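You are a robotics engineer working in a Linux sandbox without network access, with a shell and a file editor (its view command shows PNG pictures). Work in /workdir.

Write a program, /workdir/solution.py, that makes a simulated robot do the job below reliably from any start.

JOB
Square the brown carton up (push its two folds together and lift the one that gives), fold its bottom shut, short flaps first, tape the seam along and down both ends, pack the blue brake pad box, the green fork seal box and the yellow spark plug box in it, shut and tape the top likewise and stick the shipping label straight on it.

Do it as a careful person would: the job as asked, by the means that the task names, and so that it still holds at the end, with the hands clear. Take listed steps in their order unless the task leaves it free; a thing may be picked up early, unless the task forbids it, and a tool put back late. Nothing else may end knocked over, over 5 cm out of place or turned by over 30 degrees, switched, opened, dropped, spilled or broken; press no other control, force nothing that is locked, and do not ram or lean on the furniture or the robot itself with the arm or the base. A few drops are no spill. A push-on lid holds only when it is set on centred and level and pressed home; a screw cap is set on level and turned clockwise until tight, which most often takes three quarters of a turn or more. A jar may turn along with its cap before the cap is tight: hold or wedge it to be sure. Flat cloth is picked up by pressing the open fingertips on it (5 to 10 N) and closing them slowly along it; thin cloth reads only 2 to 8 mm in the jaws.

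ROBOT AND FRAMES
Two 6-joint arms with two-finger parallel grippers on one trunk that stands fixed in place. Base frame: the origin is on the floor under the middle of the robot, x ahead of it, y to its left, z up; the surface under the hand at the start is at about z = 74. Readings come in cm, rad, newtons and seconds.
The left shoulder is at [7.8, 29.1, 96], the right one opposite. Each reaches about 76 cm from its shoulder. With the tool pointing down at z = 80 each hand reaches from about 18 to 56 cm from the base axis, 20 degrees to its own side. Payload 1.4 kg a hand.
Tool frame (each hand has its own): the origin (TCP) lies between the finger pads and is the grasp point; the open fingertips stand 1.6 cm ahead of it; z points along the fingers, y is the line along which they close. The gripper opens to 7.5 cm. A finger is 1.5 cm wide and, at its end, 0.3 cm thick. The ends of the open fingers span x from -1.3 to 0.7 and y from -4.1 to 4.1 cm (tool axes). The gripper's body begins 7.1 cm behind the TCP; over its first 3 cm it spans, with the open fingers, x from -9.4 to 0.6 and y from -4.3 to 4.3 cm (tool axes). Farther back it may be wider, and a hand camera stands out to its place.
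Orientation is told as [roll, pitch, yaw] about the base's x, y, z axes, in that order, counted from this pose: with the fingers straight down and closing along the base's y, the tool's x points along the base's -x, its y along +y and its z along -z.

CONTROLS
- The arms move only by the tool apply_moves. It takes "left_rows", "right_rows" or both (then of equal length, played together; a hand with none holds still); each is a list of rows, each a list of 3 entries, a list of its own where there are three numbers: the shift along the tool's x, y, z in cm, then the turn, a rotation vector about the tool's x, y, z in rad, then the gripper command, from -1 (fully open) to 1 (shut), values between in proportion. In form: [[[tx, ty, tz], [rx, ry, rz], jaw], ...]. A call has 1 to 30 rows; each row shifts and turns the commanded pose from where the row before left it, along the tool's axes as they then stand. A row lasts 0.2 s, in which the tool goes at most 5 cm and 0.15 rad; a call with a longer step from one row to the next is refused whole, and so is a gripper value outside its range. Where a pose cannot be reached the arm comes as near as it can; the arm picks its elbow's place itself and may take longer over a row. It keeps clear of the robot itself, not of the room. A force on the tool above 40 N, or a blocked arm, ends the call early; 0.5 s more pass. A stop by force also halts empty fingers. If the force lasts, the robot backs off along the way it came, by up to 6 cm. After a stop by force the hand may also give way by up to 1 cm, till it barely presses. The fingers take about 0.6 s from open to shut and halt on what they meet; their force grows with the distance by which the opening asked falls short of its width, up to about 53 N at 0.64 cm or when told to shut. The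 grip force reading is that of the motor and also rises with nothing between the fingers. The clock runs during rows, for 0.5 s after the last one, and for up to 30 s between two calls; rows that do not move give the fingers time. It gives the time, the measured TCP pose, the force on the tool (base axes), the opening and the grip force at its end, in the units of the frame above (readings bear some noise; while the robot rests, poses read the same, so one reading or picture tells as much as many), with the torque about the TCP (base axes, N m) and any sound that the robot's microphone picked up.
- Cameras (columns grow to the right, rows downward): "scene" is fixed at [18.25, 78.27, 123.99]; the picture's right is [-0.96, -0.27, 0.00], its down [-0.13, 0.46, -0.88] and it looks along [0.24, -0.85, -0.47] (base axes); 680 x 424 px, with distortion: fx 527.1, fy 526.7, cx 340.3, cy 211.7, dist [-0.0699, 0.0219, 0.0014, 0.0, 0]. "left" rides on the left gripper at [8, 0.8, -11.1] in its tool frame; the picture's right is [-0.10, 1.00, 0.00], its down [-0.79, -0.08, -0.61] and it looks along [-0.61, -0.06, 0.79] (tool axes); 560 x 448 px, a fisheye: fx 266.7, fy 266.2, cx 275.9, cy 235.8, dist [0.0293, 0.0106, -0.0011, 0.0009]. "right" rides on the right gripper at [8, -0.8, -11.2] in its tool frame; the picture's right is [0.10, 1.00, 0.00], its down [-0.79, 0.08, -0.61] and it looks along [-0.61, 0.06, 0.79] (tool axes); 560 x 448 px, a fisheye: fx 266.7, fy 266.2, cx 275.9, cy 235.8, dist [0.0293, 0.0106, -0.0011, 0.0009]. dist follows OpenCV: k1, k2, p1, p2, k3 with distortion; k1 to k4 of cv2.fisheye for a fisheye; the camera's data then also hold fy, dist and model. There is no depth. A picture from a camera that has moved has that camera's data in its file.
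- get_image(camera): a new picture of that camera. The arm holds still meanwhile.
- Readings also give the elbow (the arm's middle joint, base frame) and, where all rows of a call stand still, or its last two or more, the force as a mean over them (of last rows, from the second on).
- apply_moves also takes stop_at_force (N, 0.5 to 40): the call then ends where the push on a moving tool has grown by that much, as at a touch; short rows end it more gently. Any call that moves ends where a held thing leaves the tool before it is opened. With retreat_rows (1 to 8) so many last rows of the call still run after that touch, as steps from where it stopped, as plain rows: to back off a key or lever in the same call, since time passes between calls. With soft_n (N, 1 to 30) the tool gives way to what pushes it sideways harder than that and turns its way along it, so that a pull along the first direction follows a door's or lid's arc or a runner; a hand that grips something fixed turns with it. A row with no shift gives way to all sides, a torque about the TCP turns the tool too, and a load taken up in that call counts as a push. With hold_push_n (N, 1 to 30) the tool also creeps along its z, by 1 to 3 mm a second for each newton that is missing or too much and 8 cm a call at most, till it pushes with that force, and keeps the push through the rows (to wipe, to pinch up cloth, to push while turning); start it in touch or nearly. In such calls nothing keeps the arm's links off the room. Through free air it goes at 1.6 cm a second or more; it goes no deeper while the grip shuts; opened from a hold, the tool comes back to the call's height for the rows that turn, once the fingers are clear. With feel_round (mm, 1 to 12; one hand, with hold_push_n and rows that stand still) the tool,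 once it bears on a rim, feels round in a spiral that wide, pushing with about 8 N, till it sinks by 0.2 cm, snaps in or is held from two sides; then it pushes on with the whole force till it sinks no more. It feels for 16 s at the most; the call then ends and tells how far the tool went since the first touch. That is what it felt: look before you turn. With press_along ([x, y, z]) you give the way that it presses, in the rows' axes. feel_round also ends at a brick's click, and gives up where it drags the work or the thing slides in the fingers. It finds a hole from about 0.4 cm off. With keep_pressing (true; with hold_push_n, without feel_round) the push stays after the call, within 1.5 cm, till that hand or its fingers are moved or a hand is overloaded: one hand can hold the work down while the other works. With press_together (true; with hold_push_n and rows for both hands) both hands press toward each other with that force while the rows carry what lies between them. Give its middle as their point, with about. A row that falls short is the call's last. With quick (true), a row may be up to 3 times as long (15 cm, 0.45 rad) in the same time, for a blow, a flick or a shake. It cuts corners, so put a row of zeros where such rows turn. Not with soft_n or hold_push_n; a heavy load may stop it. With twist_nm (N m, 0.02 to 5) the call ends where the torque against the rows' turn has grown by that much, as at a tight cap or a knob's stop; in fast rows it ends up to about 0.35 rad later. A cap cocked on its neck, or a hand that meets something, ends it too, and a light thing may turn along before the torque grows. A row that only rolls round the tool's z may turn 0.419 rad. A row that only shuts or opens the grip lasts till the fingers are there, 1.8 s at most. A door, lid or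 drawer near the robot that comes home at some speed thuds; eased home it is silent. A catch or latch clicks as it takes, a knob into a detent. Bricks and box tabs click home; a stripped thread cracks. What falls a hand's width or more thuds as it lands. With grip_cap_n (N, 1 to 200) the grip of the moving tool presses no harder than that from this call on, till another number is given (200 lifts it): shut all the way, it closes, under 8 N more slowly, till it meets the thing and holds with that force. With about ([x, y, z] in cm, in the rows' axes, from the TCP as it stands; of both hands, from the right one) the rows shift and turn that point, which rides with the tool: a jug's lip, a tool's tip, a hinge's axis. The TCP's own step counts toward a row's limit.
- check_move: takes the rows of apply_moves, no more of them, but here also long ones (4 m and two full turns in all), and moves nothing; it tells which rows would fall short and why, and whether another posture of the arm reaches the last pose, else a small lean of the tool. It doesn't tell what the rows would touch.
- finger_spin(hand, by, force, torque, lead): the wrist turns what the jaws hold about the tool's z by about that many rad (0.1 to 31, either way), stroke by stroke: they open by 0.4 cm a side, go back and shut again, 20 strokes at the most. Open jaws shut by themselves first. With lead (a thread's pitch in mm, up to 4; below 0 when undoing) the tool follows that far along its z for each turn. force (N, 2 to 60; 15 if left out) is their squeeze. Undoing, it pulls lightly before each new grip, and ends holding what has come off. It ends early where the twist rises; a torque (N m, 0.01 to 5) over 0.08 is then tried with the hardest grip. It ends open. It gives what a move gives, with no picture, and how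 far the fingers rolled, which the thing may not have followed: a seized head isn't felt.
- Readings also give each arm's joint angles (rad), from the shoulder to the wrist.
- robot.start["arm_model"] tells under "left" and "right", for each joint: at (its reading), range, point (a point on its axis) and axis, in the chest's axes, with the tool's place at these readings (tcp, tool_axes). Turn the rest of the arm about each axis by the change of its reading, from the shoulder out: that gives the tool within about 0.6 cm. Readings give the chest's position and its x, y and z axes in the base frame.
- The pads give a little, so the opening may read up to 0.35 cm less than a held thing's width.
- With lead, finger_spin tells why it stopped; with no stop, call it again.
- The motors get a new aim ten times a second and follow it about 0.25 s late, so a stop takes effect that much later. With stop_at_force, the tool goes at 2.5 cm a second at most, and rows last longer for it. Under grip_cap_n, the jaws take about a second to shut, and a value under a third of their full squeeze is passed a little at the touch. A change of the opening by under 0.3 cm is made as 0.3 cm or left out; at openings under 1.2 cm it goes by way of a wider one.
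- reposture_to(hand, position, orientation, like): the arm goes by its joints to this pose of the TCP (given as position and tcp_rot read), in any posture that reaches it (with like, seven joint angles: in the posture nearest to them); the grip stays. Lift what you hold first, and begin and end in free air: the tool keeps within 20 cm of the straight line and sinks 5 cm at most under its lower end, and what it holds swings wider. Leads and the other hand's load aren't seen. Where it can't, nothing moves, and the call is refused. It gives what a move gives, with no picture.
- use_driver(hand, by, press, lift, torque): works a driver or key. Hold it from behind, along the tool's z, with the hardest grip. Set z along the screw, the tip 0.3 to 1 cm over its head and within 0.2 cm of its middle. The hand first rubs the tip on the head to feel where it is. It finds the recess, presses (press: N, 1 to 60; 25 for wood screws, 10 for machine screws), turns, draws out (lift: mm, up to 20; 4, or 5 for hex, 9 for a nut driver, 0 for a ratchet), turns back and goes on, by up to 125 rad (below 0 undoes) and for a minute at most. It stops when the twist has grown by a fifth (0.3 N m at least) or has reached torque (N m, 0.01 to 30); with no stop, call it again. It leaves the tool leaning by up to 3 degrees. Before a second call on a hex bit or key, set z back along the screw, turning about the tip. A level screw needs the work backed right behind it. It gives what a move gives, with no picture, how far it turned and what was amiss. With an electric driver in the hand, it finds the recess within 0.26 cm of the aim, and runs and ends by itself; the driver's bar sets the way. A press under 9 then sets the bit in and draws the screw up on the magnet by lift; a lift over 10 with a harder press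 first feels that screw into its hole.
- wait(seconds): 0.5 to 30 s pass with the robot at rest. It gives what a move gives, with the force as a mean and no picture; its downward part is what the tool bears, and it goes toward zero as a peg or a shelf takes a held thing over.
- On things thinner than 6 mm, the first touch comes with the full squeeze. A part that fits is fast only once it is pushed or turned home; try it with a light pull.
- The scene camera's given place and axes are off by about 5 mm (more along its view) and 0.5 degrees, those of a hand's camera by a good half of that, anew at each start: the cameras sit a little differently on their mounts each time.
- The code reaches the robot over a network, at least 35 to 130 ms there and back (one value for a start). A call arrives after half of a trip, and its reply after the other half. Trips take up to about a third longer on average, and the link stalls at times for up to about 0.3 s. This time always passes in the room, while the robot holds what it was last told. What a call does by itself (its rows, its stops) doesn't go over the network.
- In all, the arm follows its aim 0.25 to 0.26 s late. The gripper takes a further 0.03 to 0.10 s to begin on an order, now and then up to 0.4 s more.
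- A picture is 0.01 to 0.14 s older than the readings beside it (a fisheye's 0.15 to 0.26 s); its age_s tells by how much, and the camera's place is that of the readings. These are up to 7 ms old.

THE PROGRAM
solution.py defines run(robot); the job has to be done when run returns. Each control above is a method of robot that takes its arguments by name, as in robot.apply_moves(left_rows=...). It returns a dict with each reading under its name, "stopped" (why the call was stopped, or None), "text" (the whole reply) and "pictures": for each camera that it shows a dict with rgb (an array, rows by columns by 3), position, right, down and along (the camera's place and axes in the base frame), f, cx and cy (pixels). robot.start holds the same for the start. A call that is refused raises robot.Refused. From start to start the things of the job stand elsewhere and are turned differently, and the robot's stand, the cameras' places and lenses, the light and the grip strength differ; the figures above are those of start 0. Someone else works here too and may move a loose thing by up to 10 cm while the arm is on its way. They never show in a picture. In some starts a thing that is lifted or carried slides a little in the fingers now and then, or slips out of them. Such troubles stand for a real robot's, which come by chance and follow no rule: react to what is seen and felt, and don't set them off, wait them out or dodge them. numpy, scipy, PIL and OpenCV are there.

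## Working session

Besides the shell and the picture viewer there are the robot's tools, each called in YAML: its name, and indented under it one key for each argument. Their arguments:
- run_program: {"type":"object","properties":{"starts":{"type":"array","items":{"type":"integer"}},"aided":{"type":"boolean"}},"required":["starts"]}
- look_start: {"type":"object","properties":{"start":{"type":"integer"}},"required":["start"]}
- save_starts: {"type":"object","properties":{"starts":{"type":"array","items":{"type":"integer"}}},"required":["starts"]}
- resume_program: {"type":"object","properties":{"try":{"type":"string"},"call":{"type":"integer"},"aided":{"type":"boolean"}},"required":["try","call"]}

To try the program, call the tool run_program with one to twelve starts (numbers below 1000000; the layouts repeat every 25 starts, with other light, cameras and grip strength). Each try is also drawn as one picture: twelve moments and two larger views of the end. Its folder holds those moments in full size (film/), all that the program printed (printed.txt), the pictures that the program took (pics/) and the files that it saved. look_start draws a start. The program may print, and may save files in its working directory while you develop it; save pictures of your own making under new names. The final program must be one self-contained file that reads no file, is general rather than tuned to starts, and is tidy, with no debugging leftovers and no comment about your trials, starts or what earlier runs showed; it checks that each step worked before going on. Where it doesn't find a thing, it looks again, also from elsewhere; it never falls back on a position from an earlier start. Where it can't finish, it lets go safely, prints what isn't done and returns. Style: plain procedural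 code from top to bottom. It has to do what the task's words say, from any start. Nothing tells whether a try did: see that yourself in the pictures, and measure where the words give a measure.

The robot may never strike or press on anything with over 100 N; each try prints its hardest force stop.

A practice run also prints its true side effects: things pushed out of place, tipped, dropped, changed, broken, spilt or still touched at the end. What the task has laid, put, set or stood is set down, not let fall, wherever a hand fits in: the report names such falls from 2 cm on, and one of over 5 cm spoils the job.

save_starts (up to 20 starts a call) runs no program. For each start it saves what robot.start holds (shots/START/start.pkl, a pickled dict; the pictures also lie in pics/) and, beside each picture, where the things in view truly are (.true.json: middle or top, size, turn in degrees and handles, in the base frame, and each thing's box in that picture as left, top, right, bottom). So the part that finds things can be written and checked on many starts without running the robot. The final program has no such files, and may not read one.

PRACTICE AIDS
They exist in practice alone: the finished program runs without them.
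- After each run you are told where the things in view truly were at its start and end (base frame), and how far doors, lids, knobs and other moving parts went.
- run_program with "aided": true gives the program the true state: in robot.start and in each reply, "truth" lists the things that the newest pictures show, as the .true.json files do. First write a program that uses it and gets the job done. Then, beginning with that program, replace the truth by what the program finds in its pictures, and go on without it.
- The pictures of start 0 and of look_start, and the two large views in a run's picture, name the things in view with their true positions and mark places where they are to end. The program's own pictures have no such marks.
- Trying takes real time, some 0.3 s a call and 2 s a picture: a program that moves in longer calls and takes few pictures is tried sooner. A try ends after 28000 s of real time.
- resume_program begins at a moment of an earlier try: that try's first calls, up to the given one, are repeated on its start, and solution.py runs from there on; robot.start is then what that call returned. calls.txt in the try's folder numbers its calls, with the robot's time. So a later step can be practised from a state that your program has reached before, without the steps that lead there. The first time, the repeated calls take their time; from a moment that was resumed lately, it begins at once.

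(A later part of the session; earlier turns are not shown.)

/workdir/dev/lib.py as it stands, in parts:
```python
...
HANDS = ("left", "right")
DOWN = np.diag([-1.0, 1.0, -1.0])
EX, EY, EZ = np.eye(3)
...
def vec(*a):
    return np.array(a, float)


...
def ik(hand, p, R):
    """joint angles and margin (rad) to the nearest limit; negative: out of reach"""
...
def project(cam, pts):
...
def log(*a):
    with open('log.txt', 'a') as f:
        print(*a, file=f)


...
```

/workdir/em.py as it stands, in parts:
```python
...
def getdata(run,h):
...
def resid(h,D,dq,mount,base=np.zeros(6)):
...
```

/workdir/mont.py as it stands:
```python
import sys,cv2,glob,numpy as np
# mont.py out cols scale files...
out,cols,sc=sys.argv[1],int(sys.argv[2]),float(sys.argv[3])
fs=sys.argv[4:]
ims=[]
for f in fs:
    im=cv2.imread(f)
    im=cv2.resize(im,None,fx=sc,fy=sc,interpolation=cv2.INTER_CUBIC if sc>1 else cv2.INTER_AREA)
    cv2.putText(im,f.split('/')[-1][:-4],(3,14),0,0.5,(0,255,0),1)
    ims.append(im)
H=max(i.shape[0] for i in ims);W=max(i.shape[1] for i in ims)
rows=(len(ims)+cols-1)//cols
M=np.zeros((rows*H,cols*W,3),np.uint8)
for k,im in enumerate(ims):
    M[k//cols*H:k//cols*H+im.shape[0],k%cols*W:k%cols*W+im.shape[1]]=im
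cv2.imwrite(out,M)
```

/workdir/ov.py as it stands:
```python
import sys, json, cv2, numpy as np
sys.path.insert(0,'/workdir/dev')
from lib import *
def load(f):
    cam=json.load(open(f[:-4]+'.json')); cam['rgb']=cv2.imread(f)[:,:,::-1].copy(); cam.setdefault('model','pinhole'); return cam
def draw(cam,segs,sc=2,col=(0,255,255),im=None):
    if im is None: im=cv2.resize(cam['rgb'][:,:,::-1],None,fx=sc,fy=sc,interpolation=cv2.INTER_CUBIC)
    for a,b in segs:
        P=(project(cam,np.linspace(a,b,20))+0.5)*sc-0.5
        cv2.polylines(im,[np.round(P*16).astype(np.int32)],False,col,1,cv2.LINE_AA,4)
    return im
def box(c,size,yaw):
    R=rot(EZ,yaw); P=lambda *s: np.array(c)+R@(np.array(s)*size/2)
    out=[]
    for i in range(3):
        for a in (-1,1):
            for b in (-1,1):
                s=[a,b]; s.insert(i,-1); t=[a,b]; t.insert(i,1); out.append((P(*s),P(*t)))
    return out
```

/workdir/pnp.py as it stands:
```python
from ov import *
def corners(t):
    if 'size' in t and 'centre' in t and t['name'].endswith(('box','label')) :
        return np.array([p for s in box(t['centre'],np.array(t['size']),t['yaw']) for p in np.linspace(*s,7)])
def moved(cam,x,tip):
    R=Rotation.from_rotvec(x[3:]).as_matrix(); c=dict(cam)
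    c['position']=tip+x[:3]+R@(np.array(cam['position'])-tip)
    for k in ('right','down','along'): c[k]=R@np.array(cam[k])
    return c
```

```bash
cd /workdir; cat > plot.py <<'EOF'
import cv2,numpy as np
def grid(panels,cols,out,w=260,h=170):
    rows=(len(panels)+cols-1)//cols; im=np.full((rows*h,cols*w,3),255,np.uint8)
    for k,(title,series) in enumerate(panels):
        x0,y0=k%cols*w,k//cols*h
        X=np.concatenate([s[0] for s in series]); Y=np.concatenate([s[1] for s in series])
        xa,xb,ya,yb=X.min(),X.max()+1e-9,Y.min(),Y.max()+1e-9
        cv2.rectangle(im,(x0+2,y0+2),(x0+w-2,y0+h-2),(200,200,200))
        for s,c in zip(series,[(200,0,0),(0,0,220),(0,150,0),(0,0,0),(200,0,200)]):
            for x,y in zip(*s): cv2.circle(im,(int(x0+10+(x-xa)/(xb-xa)*(w-20)),int(y0+h-10-(y-ya)/(yb-ya)*(h-35))),2,c,-1)
        cv2.putText(im,f'{title} x {xa:.1f}..{xb:.1f} y {ya:.2f}..{yb:.2f}',(x0+4,y0+15),0,0.38,(0,0,0),1,cv2.LINE_AA)
    cv2.imwrite(out,im)
EOF
cat > em2.py <<'EOF'
from em import *
from plot import grid
P=[]
for run in ('runs/028_start0','runs/028_start1'):
    for h in HANDS:
        D=getdata(run,h); Q=np.array([d['q'] for d in D]); S_=np.sign([d['dq'] for d in D])
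        f=lambda x: np.r_[resid(h,D,np.ones_like(Q)*x[6:],x[:6]).ravel()/0.1,x[:6]/0.3,x[6:]/5]
        x=least_squares(f,np.zeros(12),loss='soft_l1').x
        E=[]
        for d in D:
            R=d['true'][1]@d['m'][1].T@Rotation.from_rotvec(np.radians(x[3:6])).as_matrix().T
            E.append(np.degrees(ik(h,d['true'][0]-R@(d['m'][0]+x[:3]),R)[0]-d['q']))
        E=np.array(E)
        for j in range(6): P.append((f'{h[0]}{j}',[(Q[S_[:,j]==s,j],E[S_[:,j]==s,j]) for s in (1,-1)]))
        print(np.degrees(np.abs(np.array([d['lag'] for d in D]))).mean(0))
grid(P,6,'v/a.png')
EOF
python3 em2.py
```

```text
[0.31 1.15 0.7  0.67 0.79 0.65]
[31.23 13.72 13.63 27.01 36.81 23.13]
[0.21 1.23 0.88 0.81 0.72 0.49]
[0.23 0.86 0.78 0.61 0.83 0.58]
```

```bash
cd /workdir; head -c 1500 runs/028_start0/log.txt; echo; wc -l runs/028_start*/log.txt
```

```text
SHORT time: 192.2
left_position: [25.79, 42.2, 100.17]
left_tcp_rot: [0.01, -0.267, 0.524]
left_contact_force: [0.3, 0.5, 0.9]
left_wrist_torque: [-0.01, 0.03, 0.01]
left_finger_gap: 7.51
left_grip_force: 0.1
left_joint angles: [-0.546, -0.227, 0.0, 1.927, 1.175, 1.574, -0.023]
left_elbow: [2.62, 28.0, 12
SHORT time: 193.2
left_position: [25.79, 42.2, 100.17]
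left_tcp_rot: [0.01, -0.267, 0.524]
left_contact_force: [1.5, -0.2, 0.1]
left_wrist_torque: [-0.04, 0.04, 0.01]
left_finger_gap: 7.51
left_grip_force: 0.0
left_joint angles: [-0.546, -0.227, 0.0, 1.927, 1.175, 1.574, -0.023]
left_elbow: [2.62, 28.0, 1
SHORT time: 207.2
left_position: [25.76, 42.21, 100.15]
left_tcp_rot: [0.01, -0.267, 0.524]
left_contact_force: [1.7, -0.6, -0.4]
left_wrist_torque: [-0.06, 0.02, 0.04]
left_finger_gap: 7.51
left_grip_force: 0.0
left_joint angles: [-0.548, -0.227, 0.0, 1.929, 1.173, 1.574, -0.023]
left_elbow: [2.61, 27.9,
SHORT time: 214.8
left_position: [25.75, 42.22, 100.14]
left_tcp_rot: [0.01, -0.267, 0.524]
left_contact_force: [0.9, 0.1, 0.4]
left_wrist_torque: [-0.04, -0.01, 0.03]
left_finger_gap: 7.51
left_grip_force: 0.1
left_joint angles: [-0.548, -0.227, 0.0, 1.929, 1.173, 1.574, -0.023]
left_elbow: [2.61, 27.9, 
SHORT time: 268.4
left_position: [25.71, 42.27, 100.12]
left_tcp_rot: [0.012, -0.269, 0.524]
left_contact_force: [0.3, 0.6, -0.1]
left_wrist_torque: [-0.06, 0.03, 0.03]
left_finger_gap: 7.51
left_grip_force: 0.0
left_joint angles: [-0.55, -0.229, 0.0, 1.93, 1.171, 1.576, 
54 runs/028_start0/log.txt
```

View /workdir/v/a.png

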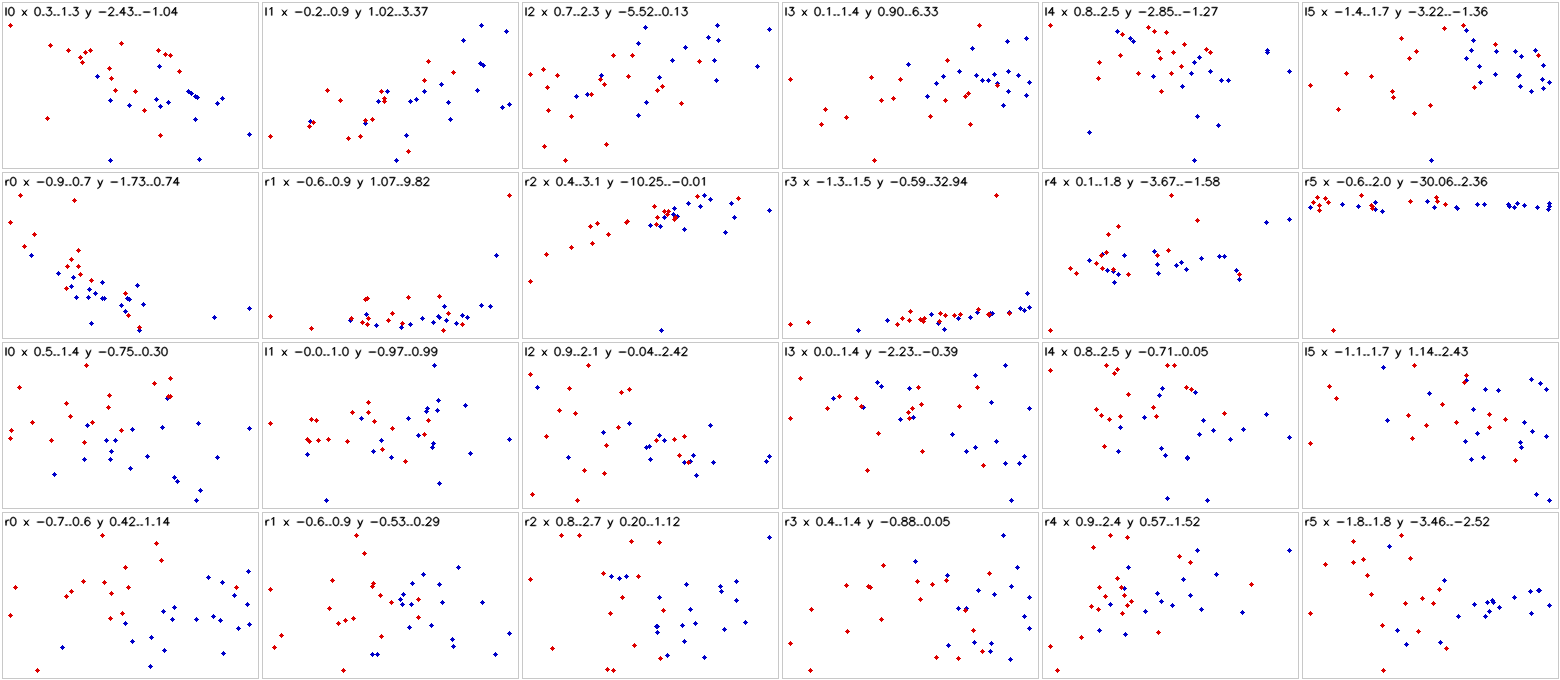

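```bash
cd /workdir; grep -n -i "short" runs/028_start0/calls.txt | head -5; head -3 runs/028_start0/calls.txt | cut -c1-300; cat > em3.py <<'EOF'
from em import *
for run,h in (('runs/028_start0','left'),('runs/028_start1','left'),('runs/028_start1','right')):
    D=getdata(run,h); Q=np.array([d['q'] for d in D]); S_=np.sign([d['dq'] for d in D]); G=np.array([d['g'] for d in D]); QR=np.array([d['qr'] for d in D])
    print(run,h,'ik-qr mean',np.degrees(Q-QR).mean(0),'std',np.degrees(Q-QR).std(0))
    for name,dq0 in (('ik',0*Q),('qr',np.degrees(QR-Q))):
        for part,sl in (('rot',slice(3,6)),('pos',slice(0,3))):
            f=lambda x: np.r_[resid(h,D,dq0+x[6:12]+G*x[12:18]+S_*x[18:24],x[:6])[:,sl].ravel()/0.1,x[:6]/0.3,x[6:]/3]
            x=least_squares(f,np.zeros(24)).x
            print(' ',name,part,f(x)[:108].reshape(-1,3).std(0)*0.1,*x.reshape(-1,6))
EOF
python3 em3.py
```

```text
1 2.8 s apply_moves
2 2.9 s get_image
3 7.4 s apply_moves
runs/028_start0 left ik-qr mean [ 0.    0.   -0.01  0.01  0.    0.  ] std [0.04 0.06 0.11 0.09 0.04 0.05]
  ik rot [0.14 0.09 0.18] [ 0.    0.    0.   -0.09 -0.52  0.01] [-0.85  0.66  0.66  0.66 -1.42 -1.12] [0.   0.09 0.16 0.44 0.14 1.25] [-0.17 -0.08 -0.03 -0.08 -0.11 -0.03]
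  ik pos [0.11 0.16 0.15] [-0.07  0.03  0.24  0.    0.    0.  ] [-1.87  2.7  -4.93  3.59 -2.09 -1.63] [-0.   -0.05  0.5   1.07 -1.31 -0.13] [-0.23 -0.04  0.22 -0.09  0.02  0.1 ]
  qr rot [0.17 0.1  0.18] [ 0.    0.    0.   -0.1  -0.54  0.01] [-0.86  0.59  0.59  0.59 -1.43 -1.13] [0.   0.09 0.21 0.44 0.14 1.16] [-0.16 -0.08 -0.05 -0.08 -0.11 -0.03]
  qr pos [0.11 0.16 0.16] [-0.06  0.03  0.25 -0.    0.   -0.  ] [-1.87  2.69 -5.17  3.59 -2.07 -1.62] [ 0.   -0.05  0.54  1.06 -1.27 -0.24] [-0.22 -0.04  0.22 -0.09  0.02  0.12]
runs/028_start1 left ik-qr mean [ 0.    0.    0.01 -0.01  0.01  0.01] std [0.04 0.05 0.09 0.08 0.04 0.06]
  ik rot [0.13 0.08 0.21] [ 0.    0.    0.    0.1  -0.32 -0.02] [-0.58 -0.31 -0.31 -0.31 -0.35  1.65] [-0.    0.05  0.04  0.34  0.07  2.38] [-0.1  -0.06 -0.06 -0.06 -0.09 -0.09]
  ik pos [0.13 0.09 0.1 ] [-0.17 -0.04 -0.29 -0.   -0.    0.  ] [-0.13 -0.02  0.81 -0.33 -0.35  0.95] [-0.    0.04 -0.06  0.33 -1.25  3.83] [-0.19 -0.05 -0.04 -0.13 -0.2  -0.06]
  qr rot [0.14 0.1  0.21] [ 0.    0.    0.    0.09 -0.31 -0.02] [-0.58 -0.42 -0.42 -0.42 -0.35  1.65] [0.   0.05 0.1  0.27 0.14 2.38] [-0.11 -0.07 -0.06 -0.08 -0.1  -0.08]
  qr pos [0.12 0.09 0.1 ] [-0.17 -0.04 -0.29  0.   -0.    0.  ] [-0.13  0.02  1.1  -0.28 -0.34  0.96] [-0.    0.05 -0.13  0.4  -1.37  4.16] [-0.2  -0.05 -0.02 -0.11 -0.24 -0.09]
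runs/028_start1 right ik-qr mean [-0.    0.   -0.01 -0.    0.01 -0.  ] std [0.04 0.06 0.07 0.08 0.05 0.06]
  ik rot [0.17 0.15 0.09] [ 0.    0.    0.   -0.24 -0.85 -0.03] [ 0.72 -0.08 -0.08 -0.08  1.11 -2.99] [-0.    0.03  0.01  0.27 -0.41  3.31] [-0.17 -0.09 -0.05 -0.01 -0.06 -0.11]
  ik pos [0.07 0.05 0.07] [-0.13 -0.1   0.13  0.   -0.   -0.  ] [ 0.79  0.1  -0.43 -0.49  1.12 -2.32] [ 0.   -0.02  0.19  0.54 -0.37  1.53] [-0.12 -0.01  0.01  0.14 -0.09 -0.07]
  qr rot [0.18 0.15 0.08] [ 0.    0.    0.   -0.23 -0.85 -0.03] [ 0.71 -0.4  -0.4  -0.4   1.12 -3.  ] [ 0.    0.02  0.2   0.04 -0.36  3.06] [-0.15 -0.12 -0.06 -0.02 -0.05 -0.09]
  qr pos [0.07 0.05 0.07] [-0.13 -0.1   0.14 -0.   -0.    0.  ] [ 0.78  0.1  -0.39 -0.47  1.14 -2.29] [-0.   -0.02  0.17  0.51 -0.15  1.64] [-0.12 -0.02  0.02  0.12 -0.05 -0.11]
```

```bash
cd /workdir; cat > em4.py <<'EOF'
from em import *
AX=[lambda s:-s*EZ,lambda s:EY,lambda s:EY,lambda s:EY,lambda s:s*EX,lambda s:s*EZ]
LK=[vec(2,0,0),vec(0,0,26.4),vec(24.5,0,6),vec(0,0,-7.4),vec(0,0,0),vec(-4.4,0,-16.63)]
Z=np.radians([0,0,90,90,90,0])
def chain(h,Q,geo):
    s=1 if h=='left' else -1
    p=np.tile(vec(6,30*s,96)+geo[0,:3],(len(Q),1)); R=Rotation.from_rotvec(np.tile(np.radians(geo[0,3:]),(len(Q),1)))
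    for j in range(6):
        R=R*Rotation.from_rotvec((Q[:,j]-Z[j])[:,None]*AX[j](s))
        p=p+R.apply(LK[j]+geo[j+1,:3]); R=R*Rotation.from_rotvec(np.radians(geo[j+1,3:]))
    return p,R*Rotation.from_matrix(DOWN)
if __name__=='__main__':
  for run,h in (('runs/028_start0','left'),('runs/028_start1','left'),('runs/028_start1','right')):
    D=getdata(run,h); Q=np.array([d['q'] for d in D]); S_=np.sign([d['dq'] for d in D]); G=np.array([d['g'] for d in D])
    m0=np.mean([d['m'][0] for d in D],0); M0=Rotation.from_matrix(D[0]['m'][1]); To=np.array([d['true'][0] for d in D]); TR=Rotation.from_matrix([d['true'][1] for d in D])
    print(run,h)
    def fit(name,gs,extra=[],show=True):
        Fs=[np.ones_like(Q),G,S_]+extra
        def f(x):
            geo=x[:42].reshape(7,6)*gs; y=x[48:].reshape(-1,6)
            p,R=chain(h,Q+np.radians(sum(F*c for F,c in zip(Fs,y))),geo)
            return np.r_[np.hstack([p+R.apply(m0+x[42:45])-To,np.degrees((R*Rotation.from_rotvec(np.radians(x[45:48]))*M0*TR.inv()).as_rotvec())]).ravel()/0.07,x[:42],x[42:48]/0.4,x[48:54]/3,x[54:]/1]
        x=least_squares(f,np.zeros(48+6*len(Fs))).x
        print(f' {name:8s}',f(x)[:216].reshape(-1,6).std(0)*0.07,'mount',x[42:48],'\n     ',*x[48:].reshape(-1,6))
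        if show: print('     geo',*[g for g in (x[:42].reshape(7,6)*gs) if g.any()])
    gs=np.zeros((7,6)); gs[0]=0.5
    fit('base',gs)
    fit('+gain',gs,[Q-Q.mean(0)])
    fit('+h2',gs,[np.sin(2*Q),np.cos(2*Q)],False)
    fit('all',np.full((7,6),0.4))
EOF
python3 em4.py
```

```text
runs/028_start0 left
 base     [0.03 0.06 0.05 0.08 0.08 0.07] mount [-0.03 -0.07 -0.02 -0.14 -0.4   0.03] 
      [-0.66  0.25 -0.31  3.14 -2.21 -0.76] [ 0.    0.05  0.11  0.32  0.66 -0.55] [-0.17 -0.09 -0.04 -0.03 -0.08 -0.06]
     geo [ 1.35  0.09 -0.39  0.18 -1.04  0.02]
 +gain    [0.03 0.06 0.04 0.08 0.08 0.06] mount [-0.03 -0.07 -0.01 -0.14 -0.32  0.03] 
      [-0.65 -0.99  0.45  3.09 -2.18 -0.76] [-0.    0.18 -0.04  0.55  1.56 -0.61] [-0.17 -0.08 -0.04 -0.05 -0.09 -0.07] [ 0.09 -0.84  0.17  0.31  0.51  0.02]
     geo [ 1.35  0.09 -0.41  0.19 -1.03  0.02]
 +h2      [0.03 0.05 0.03 0.08 0.08 0.05] mount [-0.03 -0.07 -0.01 -0.13 -0.38  0.03] 
      [-0.59  0.01  0.06  2.8  -2.15 -0.78] [ 0.    0.07  0.05  0.47  0.6  -0.64] [-0.16 -0.09 -0.03 -0.02 -0.08 -0.06] [-0.07  0.09 -0.11  0.24  0.05  0.06] [ 0.04  0.18  0.12 -0.19  0.05  0.05]
 all      [0.04 0.05 0.04 0.08 0.08 0.06] mount [-0.03 -0.03 -0.01 -0.07 -0.2   0.02] 
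      [-0.67  0.33 -0.41  2.71 -2.26 -0.82] [ 0.    0.06  0.16  0.29  0.66 -0.8 ] [-0.17 -0.09 -0.04 -0.03 -0.08 -0.07]
     geo [ 1.27  0.01 -0.16  0.12 -0.97  0.01] [-0.17  0.02 -0.18  0.12  0.01  0.01] [ 0.03  0.02 -0.08  0.11 -0.01  0.06] [ 0.12  0.02  0.16  0.03  0.05 -0.1 ] [-0.02  0.02  0.11 -0.04  0.05  0.2 ] [-0.02  0.02  0.01 -0.04  0.01 -0.01] [ 0.03 -0.03  0.01  0.08 -0.19 -0.02]
runs/028_start1 left
 base     [0.07 0.05 0.04 0.07 0.06 0.08] mount [-0.29  0.19 -0.21  0.05 -0.13 -0.08] 
      [-0.49  0.36  0.63 -1.1  -1.09  2.02] [-0.    0.04  0.03  0.32  0.68  0.25] [-0.13 -0.06 -0.03 -0.03 -0.09 -0.1 ]
     geo [-0.22  0.03  0.    0.06 -1.17  0.01]
 +gain    [0.06 0.05 0.04 0.06 0.06 0.08] mount [-0.3   0.19 -0.2   0.06 -0.15 -0.08] 
      [-0.48 -0.45  1.24 -1.18 -1.06  2.02] [ 0.    0.12 -0.07  0.45  0.26  0.37] [-0.14 -0.06 -0.03 -0.04 -0.09 -0.1 ] [ 0.07 -0.55  0.07  0.14 -0.23  0.  ]
     geo [-0.21  0.02  0.01  0.06 -1.16  0.01]
 +h2      [0.06 0.05 0.04 0.06 0.05 0.08] mount [-0.3   0.19 -0.19  0.07 -0.16 -0.08] 
      [-0.33 -0.09  0.75 -1.19 -1.03  2.01] [0.   0.07 0.01 0.41 0.09 0.19] [-0.14 -0.06 -0.02 -0.04 -0.09 -0.09] [-0.18  0.08 -0.07  0.04  0.22  0.01] [ 0.03  0.2   0.06 -0.09  0.05  0.04]
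 all      [0.06 0.05 0.04 0.07 0.06 0.08] mount [-0.16  0.09 -0.06  0.01 -0.09 -0.06] 
      [-0.49  0.28  0.59 -0.96 -1.13  1.93] [-0.    0.04  0.02  0.34  0.62  0.12] [-0.13 -0.07 -0.04 -0.03 -0.1  -0.1 ]
     geo [-0.26  0.13  0.01  0.04 -1.08  0.01] [ 0.1  -0.    0.01  0.29  0.01  0.01] [-0.01 -0.    0.04 -0.05  0.01 -0.  ] [ 0.05 -0.   -0.05 -0.08 -0.02 -0.05] [-0.03 -0.    0.02 -0.02 -0.02  0.05] [-0.03  0.04  0.06 -0.02 -0.01  0.03] [ 0.15  0.09  0.06 -0.03 -0.05  0.04]
runs/028_start1 right
 base     [0.06 0.04 0.04 0.06 0.09 0.08] mount [-0.07  0.03  0.1  -0.15 -0.55 -0.06] 
      [ 0.6   0.17 -0.33  0.11  1.06 -3.06] [0.   0.04 0.09 0.31 0.55 1.25] [-0.17 -0.08 -0.04 -0.04 -0.07 -0.09]
     geo [ 0.13  0.1  -0.36  0.18 -0.99  0.02]
 +gain    [0.05 0.04 0.04 0.06 0.08 0.08] mount [-0.05  0.03  0.04 -0.14 -0.51 -0.06] 
      [ 0.6  -0.17  0.28  0.03  1.   -3.06] [-0.    0.08 -0.01  0.41  1.35  1.06] [-0.17 -0.08 -0.03 -0.06 -0.08 -0.09] [ 0.01 -0.42 -0.15  0.03  0.51 -0.  ]
     geo [ 0.16  0.1  -0.39  0.17 -0.93  0.02]
 +h2      [0.05 0.04 0.05 0.05 0.08 0.08] mount [-0.07  0.03  0.08 -0.15 -0.57 -0.06] 
      [ 0.63 -0.02 -0.16  0.01  1.09 -3.08] [0.   0.06 0.08 0.35 0.26 1.02] [-0.16 -0.08 -0.03 -0.05 -0.07 -0.08] [-0.04 -0.09  0.1   0.05  0.12 -0.03] [-0.04  0.19 -0.01  0.    0.05 -0.01]
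 all      [0.05 0.04 0.04 0.06 0.09 0.07] mount [-0.05  0.02 -0.   -0.08 -0.28 -0.06] 
      [ 0.64  0.18 -0.32 -0.09  1.18 -2.95] [-0.    0.05  0.11  0.3   0.56  0.62] [-0.15 -0.08 -0.03 -0.04 -0.07 -0.1 ]
     geo [ 0.21  0.08 -0.16  0.15 -0.99  0.01] [-0.07  0.01 -0.16  0.13  0.    0.01] [ 0.02  0.01 -0.1   0.12 -0.01  0.02] [-0.01  0.01  0.01 -0.05 -0.   -0.04] [ 0.01  0.01  0.05 -0.02 -0.    0.  ] [ 0.01 -0.04  0.   -0.02  0.07  0.05] [ 0.05  0.02  0.    0.07 -0.27  0.05]
```

```bash
cd /workdir; cat > cs.py <<'EOF'
from pnp import *
import pickle
rows={}
for k in range(25):
    T={}
    for c in ('scene','left','right'):
        for t in json.load(open(f'shots/{k}/pics/000_{c}.true.json'))['things']: T[t['name']]=t
    ca=T.get('brown carton') or T['brown carton left top flap']
    xc,yc=(T['brown carton']['centre'][:2] if 'brown carton' in T else (0,0))
    if xc==0: continue
    for c in ('scene','left','right'):
        cam=load(f'shots/{k}/pics/000_{c}.png'); f=cam['rgb'].astype(np.float32)
        def col(P):
            px=project(cam,P); ok=(px.min(1)>0)&(px[:,0]<f.shape[1]-1)&(px[:,1]<f.shape[0]-1)
            v=f[px[ok,1].astype(int),px[ok,0].astype(int)]; v=v[v.max(1)>70]
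            return np.median(v,0) if len(v)>20 else None
        g=lambda x0,x1,y0,y1,z: np.array([(x,y,z) for x in np.linspace(x0,x1,20) for y in np.linspace(y0,y1,20)])
        a=col(g(xc-9,xc+9,yc-22,yc+7,74.9)); t=col(np.vstack([g(xc+15,xc+22,yc-40,yc+5,74),g(xc-17,xc-14,yc-30,yc+10,74)]))
        if a is not None and t is not None:
            ch=lambda v: np.log((v[[0,2]]+10)/(v[1]+10))
            print(k,c[0],a,t,ch(t),ch(a),ch(a)-ch(t)) if c!='left' and k%2==0 else None
EOF
python3 cs.py; python3 mont.py v/a.png 5 0.45 shots/*/pics/000_right.png
```

```text
0 s [201. 172. 123.] [204. 213. 208.] [-0.04 -0.02] [ 0.15 -0.31] [ 0.19 -0.29]
0 r [183. 156. 111.] [187. 189. 184.] [-0.01 -0.03] [ 0.15 -0.32] [ 0.16 -0.29]
2 s [185. 136.  88.] [181.5 162.  142. ] [ 0.11 -0.12] [ 0.29 -0.4 ] [ 0.18 -0.28]
2 r [186. 141.  89.] [186. 177. 154.] [ 0.05 -0.13] [ 0.26 -0.42] [ 0.21 -0.29]
4 s [183. 158. 114.] [182. 194. 190.] [-0.06 -0.02] [ 0.14 -0.3 ] [ 0.2  -0.28]
4 r [211. 174. 122.] [217. 215. 206.] [ 0.01 -0.04] [ 0.18 -0.33] [ 0.17 -0.29]
6 s [241. 182. 119.] [233. 211. 188.] [ 0.09 -0.11] [ 0.27 -0.4 ] [ 0.17 -0.29]
6 r [218. 179. 119.] [215. 211. 194.] [ 0.02 -0.08] [ 0.19 -0.38] [ 0.17 -0.3 ]
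8 s [192. 149. 101.] [190. 184. 171.] [ 0.03 -0.07] [ 0.24 -0.36] [ 0.21 -0.29]
8 r [203. 159. 107.] [196. 189. 173.] [ 0.03 -0.08] [ 0.23 -0.37] [ 0.2  -0.28]
10 s [215. 181. 124.] [209. 208. 194.] [ 0.   -0.07] [ 0.16 -0.35] [ 0.16 -0.29]
10 r [235. 195. 135.] [234. 226. 212.] [ 0.03 -0.06] [ 0.18 -0.35] [ 0.14 -0.29]
12 s [201. 165. 113.] [190. 189. 174.] [ 0.01 -0.08] [ 0.19 -0.35] [ 0.18 -0.27]
12 r [201. 167. 111.] [199. 200. 183.] [-0.   -0.08] [ 0.18 -0.38] [ 0.18 -0.3 ]
14 s [167.5 129.   83. ] [169. 165. 145.] [ 0.02 -0.12] [ 0.24 -0.4 ] [ 0.22 -0.28]
14 r [200. 156. 101.] [203. 196. 175.] [ 0.03 -0.11] [ 0.24 -0.4 ] [ 0.2  -0.29]
16 s [197. 160. 107.] [189. 190. 171.] [-0.01 -0.1 ] [ 0.2  -0.37] [ 0.2  -0.27]
16 r [169. 140.  94.] [165. 167. 155.] [-0.01 -0.07] [ 0.18 -0.37] [ 0.19 -0.3 ]
18 s [197. 166. 120.] [192. 193. 189.] [-0.   -0.02] [ 0.16 -0.3 ] [ 0.17 -0.28]
18 r [213. 180. 125.] [209. 210. 199.] [-0.   -0.05] [ 0.16 -0.34] [ 0.16 -0.29]
20 s [187. 149. 100.] [182. 181. 165.] [ 0.01 -0.09] [ 0.21 -0.37] [ 0.21 -0.28]
20 r [204.  165.5 109. ] [206. 202. 186.] [ 0.02 -0.08] [ 0.2  -0.39] [ 0.18 -0.31]
22 s [194.  155.  109.5] [186. 186. 176.] [ 0.   -0.05] [ 0.21 -0.32] [ 0.21 -0.27]
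22 r [218. 173. 120.] [217. 215. 202.] [ 0.01 -0.06] [ 0.22 -0.34] [ 0.21 -0.28]
24 s [187. 150. 107.] [186. 188. 182.] [-0.01 -0.03] [ 0.21 -0.31] [ 0.22 -0.28]
24 r [186. 149. 107.] [183. 184. 179.] [-0.01 -0.03] [ 0.21 -0.31] [ 0.21 -0.28]
```

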